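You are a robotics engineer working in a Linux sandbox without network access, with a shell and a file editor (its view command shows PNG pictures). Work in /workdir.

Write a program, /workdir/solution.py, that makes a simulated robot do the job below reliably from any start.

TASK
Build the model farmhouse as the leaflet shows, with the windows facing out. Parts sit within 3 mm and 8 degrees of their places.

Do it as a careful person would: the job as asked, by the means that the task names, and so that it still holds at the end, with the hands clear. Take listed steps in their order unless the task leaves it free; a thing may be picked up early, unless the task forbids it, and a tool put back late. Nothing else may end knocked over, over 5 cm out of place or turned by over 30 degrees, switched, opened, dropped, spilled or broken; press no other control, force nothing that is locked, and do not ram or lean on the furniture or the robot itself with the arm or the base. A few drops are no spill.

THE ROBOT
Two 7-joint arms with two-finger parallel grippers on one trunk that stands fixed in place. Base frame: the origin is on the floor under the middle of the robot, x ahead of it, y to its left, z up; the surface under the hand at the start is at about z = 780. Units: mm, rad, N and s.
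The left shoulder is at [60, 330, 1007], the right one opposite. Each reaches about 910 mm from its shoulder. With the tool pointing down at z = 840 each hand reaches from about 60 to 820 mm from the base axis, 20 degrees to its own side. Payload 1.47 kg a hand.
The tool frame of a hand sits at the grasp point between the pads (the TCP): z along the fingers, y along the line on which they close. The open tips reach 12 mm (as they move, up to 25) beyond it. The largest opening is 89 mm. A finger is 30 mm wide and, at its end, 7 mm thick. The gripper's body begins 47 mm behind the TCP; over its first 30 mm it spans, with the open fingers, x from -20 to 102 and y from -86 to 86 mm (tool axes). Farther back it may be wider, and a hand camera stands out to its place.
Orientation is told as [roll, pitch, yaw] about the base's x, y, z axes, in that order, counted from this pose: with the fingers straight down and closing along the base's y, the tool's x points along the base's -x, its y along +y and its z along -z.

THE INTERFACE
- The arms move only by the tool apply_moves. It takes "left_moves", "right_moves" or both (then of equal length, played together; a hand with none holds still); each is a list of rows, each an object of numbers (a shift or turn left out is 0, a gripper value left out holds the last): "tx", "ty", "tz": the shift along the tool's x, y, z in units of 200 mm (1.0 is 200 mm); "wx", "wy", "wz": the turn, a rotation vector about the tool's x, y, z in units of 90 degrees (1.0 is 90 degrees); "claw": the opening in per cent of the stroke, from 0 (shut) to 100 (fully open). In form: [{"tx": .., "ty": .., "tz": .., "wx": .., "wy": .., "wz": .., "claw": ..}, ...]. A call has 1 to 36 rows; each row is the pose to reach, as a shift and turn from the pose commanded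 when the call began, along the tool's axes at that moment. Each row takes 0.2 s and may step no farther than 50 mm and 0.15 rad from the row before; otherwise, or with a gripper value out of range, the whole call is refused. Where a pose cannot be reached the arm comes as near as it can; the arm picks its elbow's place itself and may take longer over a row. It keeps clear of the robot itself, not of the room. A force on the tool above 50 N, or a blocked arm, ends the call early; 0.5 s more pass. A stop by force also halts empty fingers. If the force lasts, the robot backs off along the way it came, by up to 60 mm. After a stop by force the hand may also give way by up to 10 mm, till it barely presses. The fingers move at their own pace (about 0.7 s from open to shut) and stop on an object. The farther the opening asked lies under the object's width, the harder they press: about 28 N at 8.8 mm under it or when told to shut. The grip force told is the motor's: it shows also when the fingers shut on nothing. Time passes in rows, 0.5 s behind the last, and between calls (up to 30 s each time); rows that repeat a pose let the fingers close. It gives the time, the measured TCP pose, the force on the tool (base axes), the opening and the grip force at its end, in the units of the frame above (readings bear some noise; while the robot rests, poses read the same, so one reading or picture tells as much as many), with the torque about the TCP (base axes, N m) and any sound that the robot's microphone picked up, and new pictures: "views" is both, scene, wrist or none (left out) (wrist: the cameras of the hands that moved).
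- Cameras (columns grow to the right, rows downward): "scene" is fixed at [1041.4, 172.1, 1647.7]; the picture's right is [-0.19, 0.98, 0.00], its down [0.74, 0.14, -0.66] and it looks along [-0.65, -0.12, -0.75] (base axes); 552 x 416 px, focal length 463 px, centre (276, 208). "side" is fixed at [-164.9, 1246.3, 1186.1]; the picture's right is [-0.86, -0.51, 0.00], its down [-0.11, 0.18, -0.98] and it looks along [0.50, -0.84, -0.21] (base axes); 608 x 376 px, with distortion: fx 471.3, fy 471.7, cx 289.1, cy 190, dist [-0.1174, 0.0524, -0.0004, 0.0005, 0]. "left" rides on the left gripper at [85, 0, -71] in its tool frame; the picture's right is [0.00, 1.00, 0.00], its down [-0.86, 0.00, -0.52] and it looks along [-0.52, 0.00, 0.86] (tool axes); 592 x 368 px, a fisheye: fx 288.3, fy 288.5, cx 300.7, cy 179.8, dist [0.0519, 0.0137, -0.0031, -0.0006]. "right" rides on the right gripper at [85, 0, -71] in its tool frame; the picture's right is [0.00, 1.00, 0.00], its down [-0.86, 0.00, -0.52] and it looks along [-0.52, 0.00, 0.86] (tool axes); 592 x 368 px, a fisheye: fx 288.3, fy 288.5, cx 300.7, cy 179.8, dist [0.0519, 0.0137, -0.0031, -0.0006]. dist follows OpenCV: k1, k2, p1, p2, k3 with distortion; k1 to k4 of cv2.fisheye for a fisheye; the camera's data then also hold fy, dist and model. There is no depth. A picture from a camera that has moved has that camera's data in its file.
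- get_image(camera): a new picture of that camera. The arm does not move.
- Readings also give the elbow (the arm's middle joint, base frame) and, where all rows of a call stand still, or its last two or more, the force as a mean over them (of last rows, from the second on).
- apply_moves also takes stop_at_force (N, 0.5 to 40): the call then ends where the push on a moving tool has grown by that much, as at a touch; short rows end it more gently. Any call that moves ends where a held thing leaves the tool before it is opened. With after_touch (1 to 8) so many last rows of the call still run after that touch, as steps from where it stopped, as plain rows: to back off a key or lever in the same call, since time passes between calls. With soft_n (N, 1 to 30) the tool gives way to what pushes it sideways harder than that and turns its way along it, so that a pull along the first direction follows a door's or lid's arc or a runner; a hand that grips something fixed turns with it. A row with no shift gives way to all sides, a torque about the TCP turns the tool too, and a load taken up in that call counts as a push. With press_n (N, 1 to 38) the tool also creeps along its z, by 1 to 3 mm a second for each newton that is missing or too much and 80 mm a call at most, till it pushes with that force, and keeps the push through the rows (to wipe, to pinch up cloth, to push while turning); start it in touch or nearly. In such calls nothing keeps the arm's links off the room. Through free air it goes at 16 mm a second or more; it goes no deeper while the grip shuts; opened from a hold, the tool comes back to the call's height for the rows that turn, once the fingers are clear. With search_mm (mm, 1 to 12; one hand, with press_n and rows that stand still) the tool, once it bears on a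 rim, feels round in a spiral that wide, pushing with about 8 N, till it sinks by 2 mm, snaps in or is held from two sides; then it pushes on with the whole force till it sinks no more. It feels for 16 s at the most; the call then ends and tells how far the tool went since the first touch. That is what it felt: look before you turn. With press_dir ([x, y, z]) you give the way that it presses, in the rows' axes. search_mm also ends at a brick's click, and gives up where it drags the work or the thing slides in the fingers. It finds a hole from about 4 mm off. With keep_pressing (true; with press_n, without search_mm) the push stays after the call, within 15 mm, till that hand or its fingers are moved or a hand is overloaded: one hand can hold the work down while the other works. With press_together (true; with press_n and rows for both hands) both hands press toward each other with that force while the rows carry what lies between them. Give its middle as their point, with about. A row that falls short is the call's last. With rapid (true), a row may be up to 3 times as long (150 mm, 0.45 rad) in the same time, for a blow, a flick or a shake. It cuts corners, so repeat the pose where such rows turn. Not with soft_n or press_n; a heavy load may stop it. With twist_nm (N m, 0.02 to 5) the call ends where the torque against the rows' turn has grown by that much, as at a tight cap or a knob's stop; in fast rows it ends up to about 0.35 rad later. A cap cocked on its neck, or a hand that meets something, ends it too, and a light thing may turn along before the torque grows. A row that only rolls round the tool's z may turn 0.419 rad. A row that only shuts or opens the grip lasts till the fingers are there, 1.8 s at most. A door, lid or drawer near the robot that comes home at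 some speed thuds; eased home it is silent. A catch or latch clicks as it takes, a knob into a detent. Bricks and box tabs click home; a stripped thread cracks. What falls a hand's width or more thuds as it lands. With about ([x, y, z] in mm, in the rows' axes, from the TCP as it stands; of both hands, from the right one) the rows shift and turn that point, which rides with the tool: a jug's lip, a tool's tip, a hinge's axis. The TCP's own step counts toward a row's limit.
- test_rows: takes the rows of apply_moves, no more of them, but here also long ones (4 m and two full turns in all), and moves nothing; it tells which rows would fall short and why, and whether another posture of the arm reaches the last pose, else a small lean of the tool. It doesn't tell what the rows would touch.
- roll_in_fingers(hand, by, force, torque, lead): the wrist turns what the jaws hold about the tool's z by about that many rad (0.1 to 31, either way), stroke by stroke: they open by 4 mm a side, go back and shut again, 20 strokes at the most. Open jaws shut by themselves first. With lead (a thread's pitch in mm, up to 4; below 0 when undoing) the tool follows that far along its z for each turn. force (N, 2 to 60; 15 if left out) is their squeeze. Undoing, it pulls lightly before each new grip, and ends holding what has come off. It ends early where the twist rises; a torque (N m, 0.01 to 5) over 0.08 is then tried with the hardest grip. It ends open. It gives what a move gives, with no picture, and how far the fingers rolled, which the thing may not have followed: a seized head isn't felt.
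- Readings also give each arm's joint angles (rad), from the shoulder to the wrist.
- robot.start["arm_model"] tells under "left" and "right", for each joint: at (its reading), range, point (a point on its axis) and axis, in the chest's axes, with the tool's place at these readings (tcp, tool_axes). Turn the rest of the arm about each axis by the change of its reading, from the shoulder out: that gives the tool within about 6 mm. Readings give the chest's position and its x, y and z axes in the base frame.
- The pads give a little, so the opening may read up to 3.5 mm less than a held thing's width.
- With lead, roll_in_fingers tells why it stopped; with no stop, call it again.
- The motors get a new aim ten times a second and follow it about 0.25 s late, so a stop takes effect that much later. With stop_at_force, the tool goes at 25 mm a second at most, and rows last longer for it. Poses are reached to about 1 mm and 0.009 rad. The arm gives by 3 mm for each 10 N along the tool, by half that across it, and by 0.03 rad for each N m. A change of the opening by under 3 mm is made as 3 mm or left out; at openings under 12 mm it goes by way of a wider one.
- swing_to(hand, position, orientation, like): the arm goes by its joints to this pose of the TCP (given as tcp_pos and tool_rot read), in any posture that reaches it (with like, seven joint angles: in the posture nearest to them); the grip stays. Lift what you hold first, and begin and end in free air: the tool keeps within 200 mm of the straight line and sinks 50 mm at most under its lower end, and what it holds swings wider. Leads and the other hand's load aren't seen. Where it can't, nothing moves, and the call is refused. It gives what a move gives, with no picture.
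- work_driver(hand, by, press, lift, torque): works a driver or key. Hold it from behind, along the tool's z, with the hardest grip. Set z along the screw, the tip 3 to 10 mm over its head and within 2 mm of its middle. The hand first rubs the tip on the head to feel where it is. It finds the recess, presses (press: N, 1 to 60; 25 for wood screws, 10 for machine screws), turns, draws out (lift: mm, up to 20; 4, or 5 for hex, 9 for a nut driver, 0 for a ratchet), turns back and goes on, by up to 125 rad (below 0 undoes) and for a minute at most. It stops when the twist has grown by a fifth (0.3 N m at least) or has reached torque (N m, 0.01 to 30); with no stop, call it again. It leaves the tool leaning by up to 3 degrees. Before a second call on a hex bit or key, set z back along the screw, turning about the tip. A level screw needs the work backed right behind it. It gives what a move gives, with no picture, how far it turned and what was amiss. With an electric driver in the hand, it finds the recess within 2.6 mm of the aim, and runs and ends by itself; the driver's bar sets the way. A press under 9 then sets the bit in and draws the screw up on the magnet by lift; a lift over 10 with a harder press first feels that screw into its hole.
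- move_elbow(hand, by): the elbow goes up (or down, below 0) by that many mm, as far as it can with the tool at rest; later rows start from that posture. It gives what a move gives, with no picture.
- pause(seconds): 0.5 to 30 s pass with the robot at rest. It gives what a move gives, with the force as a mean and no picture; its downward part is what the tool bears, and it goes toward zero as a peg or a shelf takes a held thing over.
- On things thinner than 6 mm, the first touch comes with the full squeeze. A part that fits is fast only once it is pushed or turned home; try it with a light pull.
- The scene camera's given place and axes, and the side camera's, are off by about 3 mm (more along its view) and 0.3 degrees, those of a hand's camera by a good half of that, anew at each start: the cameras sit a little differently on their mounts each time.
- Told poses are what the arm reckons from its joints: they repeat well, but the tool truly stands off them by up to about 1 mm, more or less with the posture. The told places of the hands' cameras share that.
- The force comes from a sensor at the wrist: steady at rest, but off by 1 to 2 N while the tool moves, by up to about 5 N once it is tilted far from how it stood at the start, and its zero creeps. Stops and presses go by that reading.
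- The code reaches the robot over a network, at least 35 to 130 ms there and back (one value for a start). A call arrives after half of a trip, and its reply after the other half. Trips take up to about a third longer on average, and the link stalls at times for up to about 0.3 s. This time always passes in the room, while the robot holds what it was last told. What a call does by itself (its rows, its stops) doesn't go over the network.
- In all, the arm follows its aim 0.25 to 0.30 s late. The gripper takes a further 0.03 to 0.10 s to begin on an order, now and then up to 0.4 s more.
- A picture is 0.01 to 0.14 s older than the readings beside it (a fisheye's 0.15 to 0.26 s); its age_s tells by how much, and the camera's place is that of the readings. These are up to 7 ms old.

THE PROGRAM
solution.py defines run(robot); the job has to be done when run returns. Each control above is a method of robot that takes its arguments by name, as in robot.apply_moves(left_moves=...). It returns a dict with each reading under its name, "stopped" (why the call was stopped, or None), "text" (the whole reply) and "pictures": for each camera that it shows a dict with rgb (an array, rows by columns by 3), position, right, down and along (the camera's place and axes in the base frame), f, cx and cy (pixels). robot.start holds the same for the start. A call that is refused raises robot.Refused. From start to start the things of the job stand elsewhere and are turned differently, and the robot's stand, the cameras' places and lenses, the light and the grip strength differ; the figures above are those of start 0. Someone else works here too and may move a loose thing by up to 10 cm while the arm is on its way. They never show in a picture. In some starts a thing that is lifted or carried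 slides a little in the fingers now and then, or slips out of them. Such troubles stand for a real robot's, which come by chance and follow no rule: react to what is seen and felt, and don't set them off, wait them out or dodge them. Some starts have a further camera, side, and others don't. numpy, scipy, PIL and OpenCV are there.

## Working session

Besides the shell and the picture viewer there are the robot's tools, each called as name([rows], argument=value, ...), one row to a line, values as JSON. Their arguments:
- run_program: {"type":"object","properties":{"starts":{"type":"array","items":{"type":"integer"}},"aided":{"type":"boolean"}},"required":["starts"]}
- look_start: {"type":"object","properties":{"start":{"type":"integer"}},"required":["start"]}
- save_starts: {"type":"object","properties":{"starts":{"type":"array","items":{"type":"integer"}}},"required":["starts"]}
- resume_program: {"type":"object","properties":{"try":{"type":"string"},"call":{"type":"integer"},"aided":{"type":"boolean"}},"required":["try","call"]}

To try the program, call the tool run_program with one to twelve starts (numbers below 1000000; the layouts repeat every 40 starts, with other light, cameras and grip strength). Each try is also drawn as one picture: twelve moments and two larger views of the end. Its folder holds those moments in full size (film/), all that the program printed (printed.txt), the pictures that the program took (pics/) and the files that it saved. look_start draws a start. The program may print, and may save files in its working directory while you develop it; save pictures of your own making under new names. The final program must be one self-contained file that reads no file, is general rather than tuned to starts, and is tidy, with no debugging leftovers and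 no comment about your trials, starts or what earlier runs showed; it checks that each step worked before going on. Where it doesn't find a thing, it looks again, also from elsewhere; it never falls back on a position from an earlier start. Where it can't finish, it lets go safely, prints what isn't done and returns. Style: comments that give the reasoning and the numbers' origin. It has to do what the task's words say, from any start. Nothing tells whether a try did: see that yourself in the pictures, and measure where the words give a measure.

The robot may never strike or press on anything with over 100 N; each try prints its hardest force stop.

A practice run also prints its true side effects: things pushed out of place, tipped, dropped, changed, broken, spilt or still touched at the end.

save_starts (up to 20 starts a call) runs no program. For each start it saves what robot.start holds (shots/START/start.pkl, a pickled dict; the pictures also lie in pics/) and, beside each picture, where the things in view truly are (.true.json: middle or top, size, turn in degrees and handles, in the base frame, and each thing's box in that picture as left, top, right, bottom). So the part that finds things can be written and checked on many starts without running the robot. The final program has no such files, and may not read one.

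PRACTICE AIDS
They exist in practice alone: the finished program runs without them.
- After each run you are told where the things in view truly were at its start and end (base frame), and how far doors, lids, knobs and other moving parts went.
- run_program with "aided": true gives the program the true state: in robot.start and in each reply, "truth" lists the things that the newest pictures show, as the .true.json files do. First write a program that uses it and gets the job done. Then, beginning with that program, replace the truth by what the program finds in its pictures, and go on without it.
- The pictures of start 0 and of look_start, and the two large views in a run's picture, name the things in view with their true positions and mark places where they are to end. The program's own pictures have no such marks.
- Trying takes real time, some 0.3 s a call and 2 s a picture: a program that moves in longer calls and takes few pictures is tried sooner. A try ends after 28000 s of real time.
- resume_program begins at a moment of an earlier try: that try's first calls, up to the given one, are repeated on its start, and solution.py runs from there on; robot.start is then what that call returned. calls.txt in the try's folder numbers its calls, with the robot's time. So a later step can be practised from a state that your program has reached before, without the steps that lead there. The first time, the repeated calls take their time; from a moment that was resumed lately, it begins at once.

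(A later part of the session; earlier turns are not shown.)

```bash
cd /workdir && sed -n 1,700p solution.py
```

```text
"""Builds the model farmhouse as its leaflet shows.

The hand cameras survey the board, and shape models of the parts are fitted to the edges in their
pictures. For each step of the leaflet a grasp is chosen that suits both where a part lies and where
it goes; a part that is out of reach or the wrong way up is first laid elsewhere or handed over.
Over the house one picture measures both the load and its place, and the last millimetres go by feel.
A step counts as done once the touch and a further picture agree that the part is seated. Whatever
slips or is moved is searched for again.
"""
import collections
import contextlib
import functools
import itertools

import cv2
import numpy as np
from scipy import ndimage
from scipy.spatial import ConvexHull
from scipy.spatial.transform import Rotation

# ----------------------------------------------------------------------------------------------
# Geometry. A pose is a 4 x 4 matrix; lengths are mm, angles are degrees unless said otherwise.
# ----------------------------------------------------------------------------------------------
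X, Y, Z = np.eye(3)


def turn(axis, degrees):
    T = np.eye(4)
    T[:3, :3] = cv2.Rodrigues(np.radians(degrees) * np.asarray(axis, float))[0]
    return T


def shift(x=0.0, y=0.0, z=0.0):
    T = np.eye(4)
    T[:3, 3] = x, y, z
    return T


def inv(T):
    out = np.eye(4)
    out[:3, :3] = T[:3, :3].T
    out[:3, 3] = -T[:3, 3] @ T[:3, :3]
    return out


def apply(T, points):
    return np.asarray(points) @ T[:3, :3].T + T[:3, 3]


def unit(v):
    v = np.asarray(v, float)
    return v / np.maximum(np.linalg.norm(v, axis=-1, keepdims=True), 1e-9)


def dot(a, b):
    return np.einsum('...i,...i->...', a, b)


def angle_of(cosine):
    return np.degrees(np.arccos(np.clip(cosine, -1, 1)))


def rotvec(R):
    return Rotation.from_matrix(R[:3, :3]).as_rotvec()


def nudge(T, step):
    """T shifted by step[:3] and turned about its own origin by step[3:] (rad), in outer axes."""
    out = T.copy()
    out[:3, :3] = cv2.Rodrigues(np.asarray(step[3:], float))[0] @ T[:3, :3]
    out[:3, 3] += step[:3]
    return out


def difference(A, B):
    """The step that nudges B onto A."""
    return np.concatenate([A[:3, 3] - B[:3, 3], rotvec(A[:3, :3] @ B[:3, :3].T)])


def apart(A, B):
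    step = difference(A, B)
    return np.linalg.norm(step[:3]), np.degrees(np.linalg.norm(step[3:]))


def about(point, R):
    """The turn R, made about a point."""
    return shift(*point) @ R @ shift(*-np.asarray(point))


def grid(*axes):
    """All points of the grid over these axes; the last index runs over the coordinates."""
    return np.stack(np.meshgrid(*axes, indexing='ij'), -1).astype(float)


def first(items):
    return items[0]


def heading(v):
    return np.degrees(np.arctan2(v[..., 1], v[..., 0]))


def box(x, y, z, paint):
    """A single number stands for a range that is even about zero."""
    ranges = [(-r, r) if np.isscalar(r) else r for r in (x, y, z)]
    return np.array(list(itertools.product(*ranges)), float), paint


def prism(outline_xz, y, paint):
    ends = (-y, y) if np.isscalar(y) else y
    return np.array([(x, e, z) for x, z in outline_xz for e in ends], float), paint


def lathe(profile_rz, paint, x=0.0, y=0.0, sides=20):
    angles = np.arange(sides) * 2 * np.pi / sides
    return np.array([(x + r * np.cos(a), y + r * np.sin(a), z)
                     for r, z in profile_rz for a in angles]), paint


def posed(T, pieces):
    return [(apply(T, corners), paint) for corners, paint in pieces]


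class Solid:
    """A union of convex pieces, each given as (corners, paint), for ray and distance queries."""

    def __init__(self, pieces):
        self.pieces = pieces
        self.hulls = [ConvexHull(corners) for corners, _ in pieces]
        planes = [h.equations[np.unique(h.equations.round(4) + 0.0, axis=0, return_index=True)[1]]
                  for h in self.hulls]
        self.starts = np.cumsum([0] + [len(p) for p in planes[:-1]])
        self.planes = np.vstack(planes).astype(np.float32)
        self.corners = np.vstack([corners for corners, _ in pieces])
        self.low, self.high = self.corners.min(0), self.corners.max(0)
        self.middle = (self.low + self.high) / 2
        self.radius = np.linalg.norm(self.corners - self.middle, axis=1).max()

    def gaps(self, points):
        """Distance of each point from each piece (below 0 inside; too small off a corner)."""
        heights = self.planes[:, :3] @ points.T.astype(np.float32) + self.planes[:, 3:]
        return np.maximum.reduceat(heights, self.starts).T

    def hides(self, eye, points):
        """Which of the points have a piece between them and the eye."""
        hidden = np.zeros(len(points), bool)
        rays = points - eye
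        nearest = np.clip(rays @ (self.middle - eye) / dot(rays, rays), 0, 1)
        close = np.linalg.norm(eye + nearest[:, None] * rays - self.middle, axis=1) < self.radius
        if close.any():
            slope = self.planes[:, :3] @ rays[close].T.astype(np.float32)
            slope[np.abs(slope) < 1e-6] = 1e-6
            crossing = -(self.planes[:, :3] @ eye.astype(np.float32) + self.planes[:, 3])[:, None] / slope
            enter = np.maximum.reduceat(np.where(slope < 0, crossing, 0), self.starts)
            leave = np.minimum.reduceat(np.where(slope > 0, crossing, 1), self.starts)
            hidden[close] = (np.maximum(enter, 0) < np.minimum(leave, 1)).any(0)
        return hidden


class Shape(Solid):
    """A solid with sample points on its edges (to fit it to pictures) and on its faces."""

    def __init__(self, pieces, spacing=2.5):
        super().__init__(pieces)
        self.paints = np.array([paint for _, paint in pieces])
        self._sample_edges(spacing)
        self._sample_faces(spacing)

    def _cover(self, points, owner):
        """The other piece that each point lies in, or -1."""
        gaps = self.gaps(points)
        gaps[np.arange(len(points)), owner] = 1
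        return np.where(gaps.min(1) < 0, gaps.argmin(1), -1)

    def _sample_edges(self, spacing):
        rows, first = [], 0
        for k, hull in enumerate(self.hulls):
            for i, j in {(min(i, j), max(i, j)) for i, near in enumerate(hull.neighbors) for j in near}:
                normals = hull.equations[[i, j], :3]
                if normals[0] @ normals[1] > 0.9999:
                    continue
                a, b = np.intersect1d(hull.simplices[i], hull.simplices[j])
                along = hull.points[b] - hull.points[a]
                inward, widths = [], []
                for plane, other in ((hull.equations[i], normals[1]), (hull.equations[j], normals[0])):
                    way = unit(np.cross(plane[:3], along))
                    inward.append(-way if way @ other > 0 else way)
                    face = hull.points[np.abs(hull.points @ plane[:3] + plane[3]) < 1e-3]
                    widths.append(((face - hull.points[a]) @ inward[-1]).max())
                count = max(1, round(np.linalg.norm(along) / spacing))
                rows += [(first + a, first + b, (n + 0.5) / count, k, normals, inward, widths) for n in range(count)]
            first += len(hull.points)
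        a, b, share, owner, normals, inward, widths = map(np.array, zip(*rows))
        points = self.corners[a] + share[:, None] * (self.corners[b] - self.corners[a])
        # An edge shows where both its faces lie bare, or where one runs into another paint.
        cover = np.stack([self._cover(points + 0.1 * normals[:, f] + 0.15 * inward[:, f], owner) for f in (0, 1)], 1)
        bare = cover < 0
        seam = (bare.sum(1) == 1) & (self.paints[cover.max(1)] != self.paints[owner])
        keep = bare.all(1) | seam
        self.edge, self.edge_way = points[keep], unit(self.corners[b] - self.corners[a])[keep]
        self.edge_normals, self.edge_widths, self.edge_bare = normals[keep], widths[keep], bare[keep]
        self.edge_out = unit(((normals + inward * seam[:, None, None]) * bare[..., None]).sum(1))[keep]
        self.edge_sharp = dot(normals[:, 0], normals[:, 1])[keep] < np.cos(np.radians(33))

    def _sample_faces(self, spacing):
        random = np.random.default_rng(0)
        points, normals, owner = [], [], []
        for k, hull in enumerate(self.hulls):
            corners = hull.points[hull.simplices]
            area = np.linalg.norm(np.cross(corners[:, 1] - corners[:, 0], corners[:, 2] - corners[:, 0]), axis=1) / 2
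            count = int(area.sum() / (1.2 * spacing) ** 2) + 4
            face = np.searchsorted(np.cumsum(area), (np.arange(count) + 0.5) / count * area.sum())
            points.append(np.einsum('ij,ijk->ik', random.dirichlet((1, 1, 1), count), corners[face]))
            normals.append(hull.equations[face, :3])
            owner.append(np.full(count, k))
        points, normals, owner = map(np.concatenate, (points, normals, owner))
        keep = self._cover(points + 0.1 * normals, owner) < 0
        self.face, self.face_normal, self.face_paint = points[keep], normals[keep], self.paints[owner[keep]]


# ----------------------------------------------------------------------------------------------
# The kit. Sizes were measured in close pictures. They are those of the edges as they show, which
# the bevels put up to 0.7 mm inside the true size.
# ----------------------------------------------------------------------------------------------
BOTH = (-1, 1)
TABLE_Z, MAT_Z = 780.0, 789.0
# A paint's tone on a level face, as logarithms against the mat's: brightness, red over green, green over blue.
PAINTS = {'pine': (0.61, 0.39, 0.13), 'larch': (0.18, 0.57, 0.17), 'dark': (-0.16, 0.42, -0.03), 'lawn': (0.29, 0.09, 0.29),
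          'white': (0.91, 0.23, -0.14), 'stone': (0.27, 0.22, -0.14), 'slate': (0.23, 0.29, -0.11), 'water': (0.53, -0.18, -0.39),
          'red': (0.1, 1.07, -0.11)}
UPRIGHT, ON_SIDE, ON_END = np.eye(4), turn(X, 90), turn(Y, 90)


def beam(length, paint):
    """14 wide and 18 high, with a notch 16 wide in top and bottom, 10 from either end."""
    inner, outer, end = length / 2 - 26.1, length / 2 - 10.15, length / 2 - 0.5
    return [box(inner, 6.75, 8.3, paint),
            *(box((s * inner, s * outer), 6.75, 4.0, paint) for s in BOTH),
            *(box((s * outer, s * end), 6.75, 8.3, paint) for s in BOTH)]


def spins(count):
    return [turn(Z, 360 * k / count) for k in range(count)]


def pinch(spin, width, across, heights):
    """A way to hold a part. In axes turned by spin the pads close along y, width apart, on the
    patch that spans the ranges across (x) and heights (z)."""
    x, z = (np.linspace(*r, 1 + int(r[1] - r[0])) for r in (across, heights))
    return spin, width, grid(x, 0, z).reshape(-1, 3)


class Kind:
    """twins are the turns that leave the part the same; rests are the ways it can lie. sought is
    the shape by which it is searched for, if that is not its own."""

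    def __init__(self, name, pieces, twins, rests=(UPRIGHT,), pinches=(), spacing=2.0, sought=None):
        self.name, self.twins, self.rests, self.pinches = name, np.array(twins), rests, pinches
        self.shape = Shape(pieces, spacing)
        self.sought = sought or self.shape
        self.ups = np.concatenate([(rest @ self.twins)[:, 2, :3] for rest in rests])

    def rest_angle(self, T):
        """How far the part at T leans from the nearest way that it can lie."""
        return angle_of((self.ups @ T[2, :3]).max())

    def same_way_up(self, T, other):
        return ((T @ self.twins)[:, 2, :3] @ other[2, :3]).max() > 0.7

    def is_upright(self, T):
        return self.same_way_up(T, UPRIGHT)

    def twin_near(self, T, other):
        """The same placing of the part as T, written so that it is turned least from other."""
        return max(T @ self.twins, key=lambda same: np.sum(same[:3, :3] * other[:3, :3]))

    def misfit(self, T, other):
        """How far apart two placings are: the mm between their middles, and the degrees."""
        middle = shift(*self.shape.middle)
        distance, angle = apart(self.twin_near(T, other) @ middle, other @ middle)
        is_round = len(self.twins) > 4
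        return distance, angle_of(T[:3, 2] @ other[:3, 2]) if is_round else angle

    def levelled(self, T, pivot):
        """T turned about the pivot into the nearest way that the part can lie."""
        up = T[:3, :3] @ self.ups[(self.ups @ T[2, :3]).argmax()]
        return about(pivot, turn(unit(np.cross(up, Z)), self.rest_angle(T))) @ T

    def settled(self, T):
        """T made level, if it is within the pictures' error (2 mm) of a way that the part can lie."""
        level = self.levelled(T, apply(T, self.shape.middle))
        return level if np.abs(apply(level, self.shape.corners) - apply(T, self.shape.corners)).max() < 2 else T


FLIPS = [UPRIGHT, turn(Y, 180), turn(Z, 180), turn(X, 180)]
SHORT = Kind('short beam', beam(108, 'pine'), FLIPS, [UPRIGHT, ON_SIDE],
             [pinch(UPRIGHT, 14, (-53.5, 53.5), (-8, 8)), pinch(ON_SIDE, 18, (-28, 28), (-6.5, 6.5))])
LONG = Kind('long beam', beam(128, 'larch'), FLIPS, [UPRIGHT, ON_SIDE],
            [pinch(UPRIGHT, 14, (-63.5, 63.5), (-8, 8)), pinch(ON_SIDE, 18, (-38, 38), (-6.5, 6.5))])
# The windows stand 1.3 mm proud, so a pad has to lie on one of them fully or the beam sits askew.
WINDOW = Kind('window beam', [*beam(128, 'larch'), *(box((s * 14.2, s * 24), (-7.3, -6.75), 6, 'window') for s in BOTH)],
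              FLIPS[:2], [UPRIGHT, ON_SIDE, inv(ON_SIDE)],
              [*(pinch(shift(s * 19, -0.65), 15.3, (-5, 5), (-8, 8)) for s in BOTH), LONG.pinches[1]])
GABLE = Kind('gable', [prism([(-63.7, 4.7), (-63.7, 11.4), (0, 39.8), (63.7, 11.4), (63.7, 4.7)], 6.9, 'larch'),
                       box(37.9, 6.9, (0, 4.7), 'larch'), *(box((s * 53.9, s * 63.7), 6.9, (0, 4.7), 'larch') for s in BOTH)],
             spins(2), [UPRIGHT, ON_SIDE],
             [pinch(UPRIGHT, 14, (-62, 62), (1, 37)), pinch(shift(z=20) @ ON_SIDE, 40, (-1, 1), (-6.5, 6.5))])
TROUGH = Kind('trough', [box(8.5, 22.3, (0, 17.7), 'stone'), box(5.9, 18.9, (17.7, 18), 'water')],
              spins(2), [UPRIGHT, ON_END, turn(X, 180)],
              [pinch(turn(Z, 90), 18, (-22, 22), (1, 17)), pinch(UPRIGHT, 46, (-8, 8), (1, 17))], 1.5)
# The rail is toward -y; the two holes go over the pins of the ledge.
BALCONY = Kind('balcony', [box(35.5, 10.7, (0, 3.7), 'dark'), box(35.5, (-10.7, -7.1), (3.7, 21.5), 'dark'),
                           *(box((s * 32, s * 35.5), (-7.1, 10.7), (3.7, 21.5), 'dark') for s in BOTH),
                           *(lathe([(3.2, 3.7), (3.2, 4)], 'hole', s * 20, 1, 12) for s in BOTH)],
               spins(1), [UPRIGHT, ON_SIDE, inv(ON_SIDE), turn(X, 180)], [pinch(turn(Z, 90), 72, (-10, 10), (1, 21))], 1.5)
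CHIMNEY = Kind('chimney', [box(8.9, 8.9, (0, 29), 'white'), box(9.7, 9.7, (29, 32.4), 'red')],
               spins(4), [UPRIGHT, ON_SIDE, turn(X, 180)], [pinch(spin, 19.4, (-9, 9), (14, 32)) for spin in spins(4)[:2]], 1.5)
TURRET = Kind('turret', [lathe([(10, 0), (10, 11.5)], 'larch'), lathe([(9, 11.5), (9, 28.6)], 'posts'),
< truncated lines 319-431 >
...b'])
        self.size = np.array(self.rgb.shape[1::-1])
        self.smooth = cv2.GaussianBlur(self.rgb.astype(np.float32), (0, 0), 0.7)
        self.slopes = [cv2.Scharr(self.smooth, cv2.CV_32F, 1 - k, k, scale=1 / 32) for k in (0, 1)]

    @property
    def eye(self):
        return self.pose[:3, 3]

    def tones(self):
        """The picture in the terms of PAINTS, with the mat's usual tone taken off."""
        mix = np.float32([[1 / 3, 1, 0], [1 / 3, -1, 1], [1 / 3, 0, -1]])
        return np.log(self.smooth + 8) @ mix - np.float32([4.65, -0.22, 0.2])

    def tones_at(self, points):
        return sample(self.tones, self.project(points)[:, None])[:, 0] - self.cast if len(points) else np.zeros((0, 3))

    def project(self, points):
        """OpenCV's fisheye model."""
        q = (points - self.eye) @ self.pose[:3, :3]
        off_axis = np.maximum(np.hypot(q[..., 0], q[..., 1]), 1e-9)
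        angle = np.minimum(np.arctan2(off_axis, q[..., 2]), 1.5)
        a2, k = angle * angle, self.dist
        scale = angle * (1 + a2 * (k[0] + a2 * (k[1] + a2 * (k[2] + a2 * k[3])))) / off_axis
        return q[..., :2] * scale[..., None] * self.focal + self.centre

    def sees(self, points, others=(), border=4):
        pixels = self.project(points)
        seen = ((pixels > border) & (pixels < self.size - 1 - border)).all(-1)
        for solid, T in [*self.blockers, *others]:
            if seen.any():
                back = inv(T)
                seen[seen] = ~solid.hides(apply(back, self.eye), apply(back, points[seen]))
        return seen


def sample(image, pixels):
    flat = pixels.reshape(len(pixels), -1, 2).astype(np.float32)
    values = cv2.remap(image, flat, None, cv2.INTER_LINEAR, borderMode=cv2.BORDER_REPLICATE)
    return values.reshape(pixels.shape[:-1] + image.shape[2:])


def visible_edges(shape, T, view, others):
    """The edge samples that should show in the picture, and which of them lie on the outline."""
    to_eye = apply(inv(T), view.eye) - shape.edge
    distance = np.linalg.norm(to_eye, axis=1, keepdims=True)
    facing = np.einsum('ifk,ik->if', shape.edge_normals, to_eye / distance)
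    front = (facing > 0) & shape.edge_bare
    outline = front.sum(1) == 1
    # The two edges of a face that looks under 2.5 px wide blur into one: keep the outer one only.
    sliver = (front & (facing * shape.edge_widths * view.focal[0] / distance < 2.5)).any(1)
    index = np.flatnonzero(outline | (front.all(1) & shape.edge_sharp & ~sliver))
    lifted = apply(T, shape.edge[index] + 0.4 * shape.edge_out[index])
    index = index[view.sees(lifted, [(shape, T), *others])]
    return index, outline[index], (sliver & shape.edge_sharp)[index]


def match_edges(shape, T, view, visible, reach):
    """Looks across each visible edge sample, up to reach px, for the picture's edge. Gives the
    points, how many px they move across the edge per mm, the px to go, a weight of 0 to 1, and
    the weight that a perfect edge would have there."""
    index, outline, sliver = visible
    points = apply(T, shape.edge[index])
    pixels = view.project(points)
    per_mm = (view.project(points[:, None] + 0.1 * np.eye(3)) - pixels[:, None]) / 0.1
    along = np.einsum('ik,ikj->ij', shape.edge_way[index] @ T[:3, :3].T, per_mm)
    end_on = np.linalg.norm(along, axis=1) < 0.2 * np.linalg.norm(per_mm, axis=(1, 2))
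    along = unit(along)
    across = along[:, ::-1] * [1, -1]
    steps = np.arange(-np.ceil(reach) - 1, np.ceil(reach) + 1.1, 0.5)
    probes = (pixels[:, None, None] + steps[:, None, None] * across[:, None, None]
              + np.array([-1.0, 1.0])[:, None] * along[:, None, None])
    dx, dy = (sample(slope, probes).mean(2) for slope in view.slopes)
    slope_across = np.linalg.norm(dx * across[:, None, :1] + dy * across[:, None, 1:], axis=2)
    slope_along = np.linalg.norm(dx * along[:, None, :1] + dy * along[:, None, 1:], axis=2)
    # Contrast counts against the local brightness, so that dark parts and dim rooms score alike.
    light = sample(view.smooth, probes[:, :, 0]).mean(2) + 30
    contrast = np.maximum(slope_across - 1.5 * slope_along - 1.0, 0) / light
    before, here, after = slope_across[:, :-2], slope_across[:, 1:-1], slope_across[:, 2:]
    strength = np.where((here >= before) & (here > after), contrast[:, 1:-1], 0)
    strength = strength / (strength + 0.04)
    best = (strength * np.exp(-(steps[1:-1] / reach) ** 2)).argmax(1)
    a, b, c, strength = (v[np.arange(len(best)), best] for v in (before, here, after, strength))
    offset = steps[1:-1][best] + 0.25 * (a - c) / np.minimum(a - 2 * b + c, -1e-6) * (strength > 0)
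    wanted = np.where(outline, 1, 0.6) * np.where(sliver, 0.4, 1) * ~end_on
    return points, np.einsum('ikj,ij->ik', per_mm, across), offset, strength * wanted, wanted


def twist_rows(points, per_mm, origin):
    """How the edge offsets change with a nudge about origin."""
    return np.hstack([per_mm, np.cross(points - origin, per_mm)])


def fit(body, T, views, others, spread, reaches=(8, 5, 3, 2, 2), frame=None):
    """Moves a rigid body, a list of (shape, pose in the body), from T till its edges lie on those
    in the pictures. spread is how far T may be off: three shifts and three turns, along the axes
    of frame (by default the base's axes, through the body's middle)."""
    frame = shift(*apply(T @ body[0][1], body[0][0].middle)) if frame is None else frame
    stiffness = 1 / np.concatenate([spread[:3], np.radians(spread[3:])]) ** 2
    axes, held, moved = np.kron(np.eye(2), frame[:3, :3]), inv(frame) @ T, np.zeros(6)
    for count, reach in enumerate(reaches):
        placed = [(shape, T @ local) for shape, local in body]
        if count % 3 == 0:
            visible = [[visible_edges(*item, view, [*others, *placed[:k], *placed[k + 1:]]) for view in views]
                       for k, item in enumerate(placed)]
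        normal, pull = np.diag(stiffness), -stiffness * moved
        for item, by_view in zip(placed, visible):
            for view, edges in zip(views, by_view):
                if len(edges[0]):
                    points, per_mm, offset, weight, _ = match_edges(*item, view, edges, reach)
                    weight = weight / (1 + (offset / (0.35 * reach)) ** 2)
                    rows = twist_rows(points, per_mm, frame[:3, 3] + axes[:3, :3] @ moved[:3]) @ axes
                    normal += rows.T @ (rows * weight[:, None])
                    pull += rows.T @ (weight * offset)
        moved += np.linalg.solve(normal, pull)
        T = nudge(frame, axes @ moved) @ held
    return T


def calibrate(picture, gap):
    """The camera's true place on its mount, from where its picture shows the fingers' outline."""
    view, both, links = View(picture, CAMERA), Shape(fingers(gap), 1.5), Solid(linkage(gap))
    # The mount is off by about 1 mm across the view, 2.2 mm along it, and 0.1 degrees.
    stiffness = 1 / np.array([1, 1, 2.2, 0.002, 0.002, 0.002]) ** 2

    def outline():
        index, outer, _ = visible_edges(both, UPRIGHT, view, [(links, UPRIGHT)])
        behind = both.edge[index] + 0.6 * both.edge_out[index]
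        behind += 60 * unit(behind - view.eye)
        return index[outer & ~both.hides(view.eye, behind) & ~links.hides(view.eye, behind)], True, False

    def fitted(moved, reaches, edges):
        for reach in reaches:
            view.pose = CAMERA @ nudge(UPRIGHT, moved)
            points, per_mm, offset, weight, _ = match_edges(both, UPRIGHT, view, edges or outline(), reach)
            weight = 4 * weight / (1 + (offset / (0.35 * reach)) ** 2)
            rows = -twist_rows(points, per_mm, view.eye) @ np.kron(np.eye(2), CAMERA[:3, :3])
            moved = moved + np.linalg.solve(rows.T @ (rows * weight[:, None]) + np.diag(stiffness),
                                            rows.T @ (weight * offset) - stiffness * moved)
        return weight.mean(), moved

    # Each mm shifts the outline by 2 to 3 px, and a fit draws in only from 5 px or so. From farther off it may settle
    # on one finger and on clutter beside the other, so it is begun all over four times the usual error.
    starts, edges = grid((-3, 0, 3), (-3, 0, 3), (-9, -4.5, 0, 4.5, 9), 0, 0, 0).reshape(-1, 6), outline()
    _, moved = max((fitted(start, (7, 5, 4, 3, 2), edges) for start in starts), key=first)
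    return nudge(UPRIGHT, fitted(moved, (3, 2, 2, 1.5, 1.5), None)[1])


# ----------------------------------------------------------------------------------------------
# The arms.
# ----------------------------------------------------------------------------------------------
# The force reading is off by up to 2 N while the tool moves; twice that is surely a touch.
TOUCH = 4


class Failure(Exception):
    """The job cannot be finished."""


class Trouble(Failure):
    """Something did not go as it should, but may be tried again."""


def between(A, B, share, extra_turns=0):
    """The poses at these shares of the way: the tool's z swings over directly while the tool
    rolls about it, the short way round unless extra turns are asked for."""
    axis = np.cross(A[:3, 2], B[:3, 2])
    swing = np.degrees(np.arctan2(np.linalg.norm(axis), A[:3, 2] @ B[:3, 2]))
    roll = heading((inv(turn(unit(axis), swing) @ A) @ B)[:3, 0]) + 360 * extra_turns
    poses = np.array([turn(unit(axis), s * swing) @ A @ turn(Z, s * roll) for s in share])
    poses[:, :3, 3] = A[:3, 3] + np.outer(share, B[:3, 3] - A[:3, 3])
    return poses, swing, roll


def line(A, B, step=45, extra_turns=0):
    """Poses from A to B, at most step mm and 8 degrees apart (a row may take 50 mm and 8.6)."""
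    _, swing, roll = between(A, B, [1], extra_turns)
    count = int(max(apart(A, B)[0] / step, np.hypot(swing, roll) / 8)) + 1
    return between(A, B, np.arange(1, count + 1) / count, extra_turns)[0]


class Arm:
    # From robot.start['arm_model']: shoulder to elbow to wrist, and from there aside and along to the TCP.
    UPPER, FORE, ASIDE, ALONG = 297.7, 351.2, 76, 247

    def __init__(self, robot, name):
        self.robot, self.name, self.side = robot, name, 1 if name == 'left' else -1
        self.shoulder = np.array([60, 330 * self.side, 1007.0])
        self.other = self.load = self.grip = self.width = None
        self.cast, self.refused = np.zeros(3, np.float32), []
        self.mount = calibrate(robot.start['pictures'][name], robot.start[f'{name}_finger_gap'])
        self.read(robot.start)

    def read(self, reply):
        self.pose = shift(*reply[f'{self.name}_tcp_pos'])
        self.pose[:3, :3] = Rotation.from_euler('xyz', reply[f'{self.name}_tool_rot']).as_matrix() @ DOWN[:3, :3]
        self.gap = reply[f'{self.name}_finger_gap']
        self.swivel, self.roll = np.degrees(reply[f'{self.name}_joint angles'])[[0, 6]]
        if self.load:
            self.load.pose = self.pose @ self.grip
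        picture = (reply.get('pictures') or {}).get(self.name)
        blockers = [(hand_in_view(round(self.gap)), self.pose)]
        self.view = picture and View(picture, self.pose @ CAMERA @ self.mount, blockers, self.cast)

    def posture(self, poses):
        """An estimate for each tool pose, with the elbow up and a little outward: the reach to
        spare, the wrist's bend, the last joint's angle, and the places of wrist and elbow."""
        x, z = poses[..., :3, 0], poses[..., :3, 2]
        flange = poses[..., :3, 3] - self.ALONG * z
        forearm, lean = flange - self.shoulder, np.array([0, 0.3 * self.side, 1])
        for _ in range(4):
            outward = unit(forearm - dot(forearm, z)[..., None] * z)
            wrist = flange - self.ASIDE * outward
            span, way = np.linalg.norm(wrist - self.shoulder, axis=-1, keepdims=True), unit(wrist - self.shoulder)
            up = unit(lean - dot(lean, way)[..., None] * way)
            along = (span ** 2 + self.UPPER ** 2 - self.FORE ** 2) / (2 * span)
            elbow = self.shoulder + along * way + np.sqrt(np.maximum(self.UPPER ** 2 - along ** 2, 0)) * up
            # The elbow is cranked: the forearm's axis runs 12.7 degrees below the line to the wrist.
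            forearm = unit(wrist - elbow)
            forearm += np.tan(np.radians(12.7)) * np.cross(np.cross(up, way), forearm)
        bend = angle_of(dot(unit(forearm), z))
        roll = -self.side * np.degrees(np.arctan2(dot(np.cross(outward, x), z), dot(outward, x)))
        return self.UPPER + self.FORE - span[..., 0], bend, roll, wrist, elbow

    def strain(self, poses):
        """0 for an easy pose, 1 or more for one that is out of reach or too near a limit: the arm
        stretched or folded, the wrist straight, or the last joint near its end at 175 degrees."""
        spare, bend, roll, _, _ = self.posture(poses)
        return np.max([1 - (spare - 6) / 50, (spare - 340) / 60, 1 - (bend - 12) / 25, (np.abs(roll) - 135) / 30,
                       np.zeros_like(spare)], axis=0)

    def rows(self, poses, gap=None):
        rows, last = [], np.zeros(3)
        for T in inv(self.pose) @ np.asarray(poses):
            w = rotvec(T)
            last = min(w, w - 2 * np.pi * unit(w), key=lambda v: np.linalg.norm(v - last))
            rows.append(dict(zip(('tx', 'ty', 'tz', 'wx', 'wy', 'wz'), map(float, [*T[:3, 3] / 200, *last / (np.pi / 2)]))))
            if gap is not None:
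                rows[-1]['claw'] = float(np.clip(100 * gap / FULL_GAP, 0, 100))
        return {f'{self.name}_moves': rows}

    def can_follow(self, poses):
        """The robot's own word on it: it also knows its joints' ranges, its trunk and the other arm."""
        picked = np.unique(np.linspace(0, len(poses) - 1, 36).round().astype(int))
        try:
            return 'every row is in reach' in self.robot.test_rows(**self.rows(np.asarray(poses)[picked]))['text']
        except self.robot.Refused:
            return False

    def follow(self, poses, gap=None, look=False, **options):
        """Goes through the poses, one row each. Tells why it stopped, or None."""
        # A picture is up to 0.26 s old and the arm 0.3 s late: three rows at rest let it settle.
        poses = [*poses, *list(poses[-1:]) * 3 * look]
        for first in range(0, len(poses), 36):
            distance, angle = apart(self.pose, poses[first])
            if distance > 49.5 or angle > 8.55:
                return 'it fell short'
            views = 'wrist' if look and first + 36 >= len(poses) else 'none'
            try:
                reply = self.robot.apply_moves(**self.rows(poses[first:first + 36], gap), views=views, **options)
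            except self.robot.Refused as refusal:
                return f'the move was refused: {refusal}'
            self.read(reply)
            if reply['stopped']:
                return reply['stopped']
        return None

    def swing(self, goal):
        """Goes by the joints to the goal, which is to be near the parking spot, with the elbow up and outward."""
```

```bash
cd /workdir && cat dev/diag.py && ls runs | grep -E "start1[0-9]{3}$"
```

```text
# ---- practice diagnostics (never part of the final file) ----
import pickle, time, sys, traceback
_LOG = []; _PECKS = []; _T0 = time.time(); _NOW = [0.0, 0]
_F = open('diag.txt', 'w')
_print = print
def _say(*a): _print('[%4.0f|%3d]' % tuple(_NOW), *a, flush=True, file=_F)
def print(*a):
    _say('!!', *a); _print('[%d]' % _NOW[1], *a)
def _r(v, n=1): return ' '.join('%.*f' % (n, x) for x in np.ravel(v))
def _d(A, B):
    s = difference(A, B); return _r(s[:3]) + ' / ' + _r(np.degrees(s[3:]))
def _wrap(name, before=None, after=None, owner=None):
    space = globals() if owner is None else None
    f = space[name] if space else getattr(owner, name)
    def g(*a, **k):
        c = before(*a, **k) if before else None
        r = f(*a, **k)
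        if after: after(c, r, *a, **k)
        return r
    if space: space[name] = g
    else: setattr(owner, name, g)
_SC = [0]; _B = [None]; _GOAL = [None]
_wrap('agreement', after=lambda c, r, *a, **k: _SC.__setitem__(0, r))
_wrap('__init__', after=lambda c, r, self, robot: _B.__setitem__(0, self), owner=Builder)
_conf = confirm
def confirm(scene, part, view, *a):
    P = part.pose; _keep(view, 'confirm', part)
    try: _conf(scene, part, view, *a)
    finally: _say('  confirm', part.kind.name, '%.2f' % _SC[0], _d(part.pose @ shift(*part.kind.shape.middle), P @ shift(*part.kind.shape.middle)))
_sl = see_load
def see_load(arm):
    G = arm.grip; _keep(arm.view, 'load', arm.load)
    try: return _sl(arm)
    finally: _say('  load %.2f' % agreement(arm.load.kind.shape, arm.load.pose, [arm.view], []), _d(arm.grip @ shift(*arm.load.kind.shape.middle), G @ shift(*arm.load.kind.shape.middle)), 'gap', arm.gap)
def _before_track(self, kind, view):
    _keep(view, 'track', self.house); return self.house.pose
_wrap('track', before=_before_track, after=lambda c, r, self, kind, view: _say('  track %.2f' % _SC[0], _d(self.house.pose, c), *(() if kind not in BEARERS else ('parent', _d(r @ dict(STEPS)[BEARERS[kind]], self.house.pose @ dict(STEPS)[BEARERS[kind]])))), owner=Builder)
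_wrap('aims', after=lambda c, r, self, kind, place, offset, view: _say('  pull', _d(r[1], r[0])), owner=Builder)
_wrap('offset_of', after=lambda c, r, self, kind: _say('OFFSET', kind.name, '-' if r is UPRIGHT else _d(r @ dict(STEPS)[kind] @ shift(*kind.shape.middle), dict(STEPS)[kind] @ shift(*kind.shape.middle))), owner=Builder)
def _keep(view, what, part):
    scene = _B[0].scene
    _LOG.append(dict(call=_NOW[1], what=what, pic=view._pic, pose=view.pose, cast=view.cast, hand=[(view._gap, T) for _, T in view.blockers], board=scene.board, step=20 - len(_B[0].wanted),
                     parts=[(p.kind.name, p.pose, p.kind.shape.pieces if p.kind.name in ('house', 'hand') else None) for p in scene.parts], index=scene.parts.index(part) if part in scene.parts else None,
                     lost=[(p.kind.name, p.pose, p.kind.shape.pieces if p.kind.name == 'house' else None) for p in scene.lost]))
def _after_read(c, r, self, reply):
    self.force = np.array(reply[f'{self.name}_wrist_force'])
    if self.view:
        p = reply['pictures'][self.name]; self.view._gap = self.gap
        self.view._pic = {**{k: p[k] for k in ('f', 'fy', 'cx', 'cy', 'dist')}, 'rgb': cv2.imencode('.png', np.asarray(p['rgb']))[1]}
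_wrap('read', after=_after_read, owner=Arm)
_wrap('release_gap', before=lambda scene, arm, goal: _GOAL.__setitem__(0, goal))
_IN = [False]
_ins = insert
def insert(*a):
    _IN[0] = True
    try: return _ins(*a)
    finally: _IN[0] = False
def _after_lower(c, r, arm, T, *a):
    if _IN[0]:
        aim = _GOAL[0] @ inv(arm.grip); off = difference(arm.pose, aim)
        _PECKS.append(dict(kind=arm.load.kind.name, step=20 - len(_B[0].wanted), arm=arm.name, height=r, aim=aim, pose=arm.pose, goal=_GOAL[0], house=_B[0].house.pose, text=_LAST[0], force=arm.force))
        _say('  peck %.1f' % r, 'tool-xy', _r(off[:2] @ np.array([unit(aim[:2, 0]), unit(aim[:2, 1])]).T), 'yaw', _r(np.degrees(off[5])), (_LAST[0] or '-')[11:17])
    else: _say('  lower %.1f' % r, 'off', _d(arm.pose, raised(T, r)), 'F', _r(arm.force), (_LAST[0] or '-')[:17])
_wrap('lower', after=_after_lower)
def _plan(p):
    T = p.part.pose @ p.tool @ p.lean; U = p.goal @ p.tool
    return '%s %s at %s cost %.1f gap %.0f tilt %.0f/%.0f lean %.0f tip %s -> %s' % (p.arm.name, p.part.kind.name, _r(p.part.middle, 0), p.cost, p.gap, angle_of(-T[2, 2]), angle_of(-U[2, 2]), apart(p.lean, UPRIGHT)[1], _r(apply(p.tool, [0, 0, tip_of(p.width)]), 0), _r(p.goal[:3, 3], 0))
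_wrap('grasp', before=lambda scene, plan, *a: _say('GRASP', _plan(plan), 'real %.0f' % (time.time() - _T0)))
_wrap('find', before=lambda self, views, *a, **k: [_keep(v, 'find', None) for v in views], after=lambda c, r, self, views, *a, **k: _say('FIND', len(views), 'views; missing', [k.name for k in self.missing()]), owner=Builder)
_wrap('fit_in', after=lambda c, r, self, plan, place: _say('PLACED', plan.part.kind.name, 'seen off by', _d(inv(self.house.pose) @ plan.part.kind.twin_near(plan.part.pose, self.house.pose @ place), place), 'house', _r(self.house.pose[:3, 3]), _r(heading(self.house.pose[:3, 0]))), owner=Builder)
_wrap('hand_over', before=lambda self, part: _say('HANDOVER?', part.kind.name), owner=Builder)
_wrap('ease', before=lambda self, part, goals: _say('EASE', part.kind.name, _r(part.middle, 0), 'up', _r(part.pose[2, :3], 2)), owner=Builder)
_cs = is_seated
def is_seated(scene, part, goal, view):
    _keep(view, 'seat', part); _LOG[-1]['goal'] = goal
    r = _cs(scene, part, goal, view)
    c = part.kind.shape.corners; d = apply(part.pose, c) - apply(goal, c)
    _say('  seat' if r else '!! seat', part.kind.name, '%.2f' % agreement(part.kind.shape, part.pose, [view], scene.solids(part)), 'max %.1f z %.1f..%.1f' % (np.linalg.norm(d, axis=1).max(), d[:, 2].min(), d[:, 2].max()), 'slant %.0f' % angle_of(unit(view.eye - part.middle)[2]))
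    return r
_dt = detect
def detect(scene, layers, kind, wanted, last, fallen, on_rim):
    t = time.process_time(); r = _dt(scene, layers, kind, wanted, last, fallen, on_rim)
    if last or on_rim: _say('DETECT', kind.name, 'cpu %.0f' % (time.process_time() - t), *['%.2f at %s up %s' % (refine(kind, T, layers.views, scene.solids())[0], _r(apply(T, kind.shape.middle), 0), _r(T[2, :3], 2)) for T in r])
    return r
import os
_START = int(os.getcwd().split('start')[-1]) if 'start' in os.getcwd() else -1
_fr = feel_rim
def feel_rim(arm, T, inward):
    _IN[0] = False
    try: U = _fr(arm, T, inward)
    finally: _IN[0] = True
    _say('  rim %.1f' % (U[2, 3] - T[2, 3])); return U
_wrap('straighten', before=lambda arm, T: (arm.pose, _NOW[1]), after=lambda c, r, arm, T: _say('  straight', _NOW[1] - c[1], _d(c[0], T), '->', _d(arm.pose, T), 'F', _r(arm.force)))
_DROP = set(range(20)) if 1000 <= _START < 2000 else set()
_RNG = np.random.default_rng(max(_START, 0))
_fi, _tk, _FIT = Builder.fit_in, Builder.take, [False]
def _fit_in(self, plan, place):
    _FIT[0] = True
    try: return _fi(self, plan, place)
    finally: _FIT[0] = False
def _take(self, plan):
    _tk(self, plan)
    step = 20 - len(self.wanted); arm = plan.arm
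    if _FIT[0] and step in _DROP and _RNG.random() < 0.5:
        _DROP.remove(step)
        poses = self.scene.route(arm, stand_off(arm, plan.goal @ inv(arm.grip)), arm.gap)
        if poses is not None:
            arm.follow(poses[:max(1, int(len(poses) * _RNG.uniform(0.4, 1.05)))])
            _say('!! FORCED DROP', plan.part.kind.name, _r(plan.part.middle, 0), 'house', _r(self.house.middle, 0))
            arm.set_gap(arm.width + 6); arm.set_gap(arm.width - 6)
            raise Trouble('dropped')
Builder.fit_in, Builder.take = _fit_in, _take
_LAST = [None]
def _after_follow(c, r, self, *a, **k):
    if np.linalg.norm(self.force) > 6: _say('!! FORCE', self.name, _r(self.force), 'at', _r(self.pose[:3, 3], 0), 'tilt %.0f' % angle_of(-self.pose[2, 2]))
_wrap('follow', after=_after_follow, owner=Arm)
_run = run
def run(robot):
    for name in ('apply_moves', 'test_rows', 'swing_to', 'pause', 'move_elbow'):
        def g(_f=getattr(robot, name), _n=name, **k):
            r = _f(**k); _NOW[1] += 1
            if 'time_s' in r: _NOW[0] = r['time_s']
            if _n == 'apply_moves':
                _LAST[0] = r['stopped']
                if r['stopped'] and 'stop_at_force' not in k: _say('  STOPPED', r['stopped'])
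            if _n == 'test_rows' and 'every row is in reach' not in r['text']: _say('  test_rows:', r['text'][:230].replace('\n', ' '))
            return r
        setattr(robot, name, g)
    try: _run(robot)
    except Exception:
        _say('CRASH', traceback.format_exc()); raise
    finally:
        _say('END real %.0f cpu %.0f' % (time.time() - _T0, time.process_time())); pickle.dump(_LOG, open('log.pkl', 'wb')); pickle.dump(_PECKS, open('pecks.pkl', 'wb'))
_wrap('drag', before=lambda scene, part, arm, T, way: _say('DRAG', part.kind.name, _r(part.middle, 0), arm.name, 'by', _r(way, 0), 'tilt %.0f' % angle_of(-T[2, 2])))
_wrap('swing', before=lambda self, goal: self.swivel, after=lambda c, r, self, goal: _say('  swing', self.name, '%.0f -> %.0f' % (c, self.swivel), _d(self.pose, goal)), owner=Arm)


def _ring():
    b = _B[0]
    if b.wanted: return
    H = BASE.levelled(b.house.pose, b.house.pose[:3, 3])
    targets = apply(H, np.vstack([BASE.shape.edge[::40], grid([-20, 20], [-40, 30], [150, 190, 225]).reshape(-1, 3)]))
    eyes = [apply(H, apply(turn(Z, a), [r, 0, z])) for a in range(0, 360, 30) for r, z in ((190, 330), (220, 250))]
    views = []
    for eye in sorted(eyes, key=lambda e: (e[1] > 0, e[0])):
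        try:
            for arm in sorted(b.arms, key=lambda arm: -arm.side * eye[1]):
                b.scene.make_ready(arm)
                v = b.scene.look(arm, eye, targets)
                if v:
                    views.append(v); _keep(v, 'ring', b.house); break
        except Trouble as t:
            _say('ring', t)
    b.finish()
    place = dict(STEPS); top = (ROOF, TURRET, CHIMNEY, SPIRE)
    walls = Shape([pc for k, T in STEPS if k not in top for pc in posed(T, k.shape.pieces)], 3.0)
    tw = lambda e: [*e[:3, 3], *np.degrees(rotvec(e))]
    good = []
    for v in views:
        oth = [(ROOF.shape, H @ place[ROOF]), (walls, H)]
        B = fit([(BASE.shape, UPRIGHT)], H, [v], oth, np.array([3, 3, 2, .15, .15, .7]), (5, 4, 3, 2, 2))
        if len(visible_edges(BASE.shape, B, v, oth)[0]) > 150:
            C = H @ inv(B); v.pose = C @ v.pose; v.blockers = [(s, C @ T) for s, T in v.blockers]; good.append(v)
    cur = {k: H @ place[k] for k in top}; out = 'RING %d views' % len(good)
    for k in cur:
        oth = [(q.shape, T) for q, T in cur.items() if q is not k]
        cur[k] = T = fit([(k.shape, UPRIGHT)], cur[k], good, oth, np.array([4, 4, 3, 3, 3, 4]), (7, 5, 3, 2, 2, 2))
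        m = shift(*k.shape.middle); e = inv(H @ place[k] @ m) @ T @ m
        out += ' | %s %s =%.1f ang %.1f' % (k.name, _r(e[:3, 3]), np.linalg.norm(e[:3, 3]), np.linalg.norm(tw(e)[3:]))
    _say(out); _print(out)
_run0 = _run
def _run(robot):
    _run0(robot); _say('JOB END')
    _ring()
017_start1015
017_start1016
028_start1004
028_start1015
028_start1016
028_start1028
029_start1002
029_start1004
029_start1008
029_start1009
029_start1012
029_start1017
029_start1021
029_start1028
```

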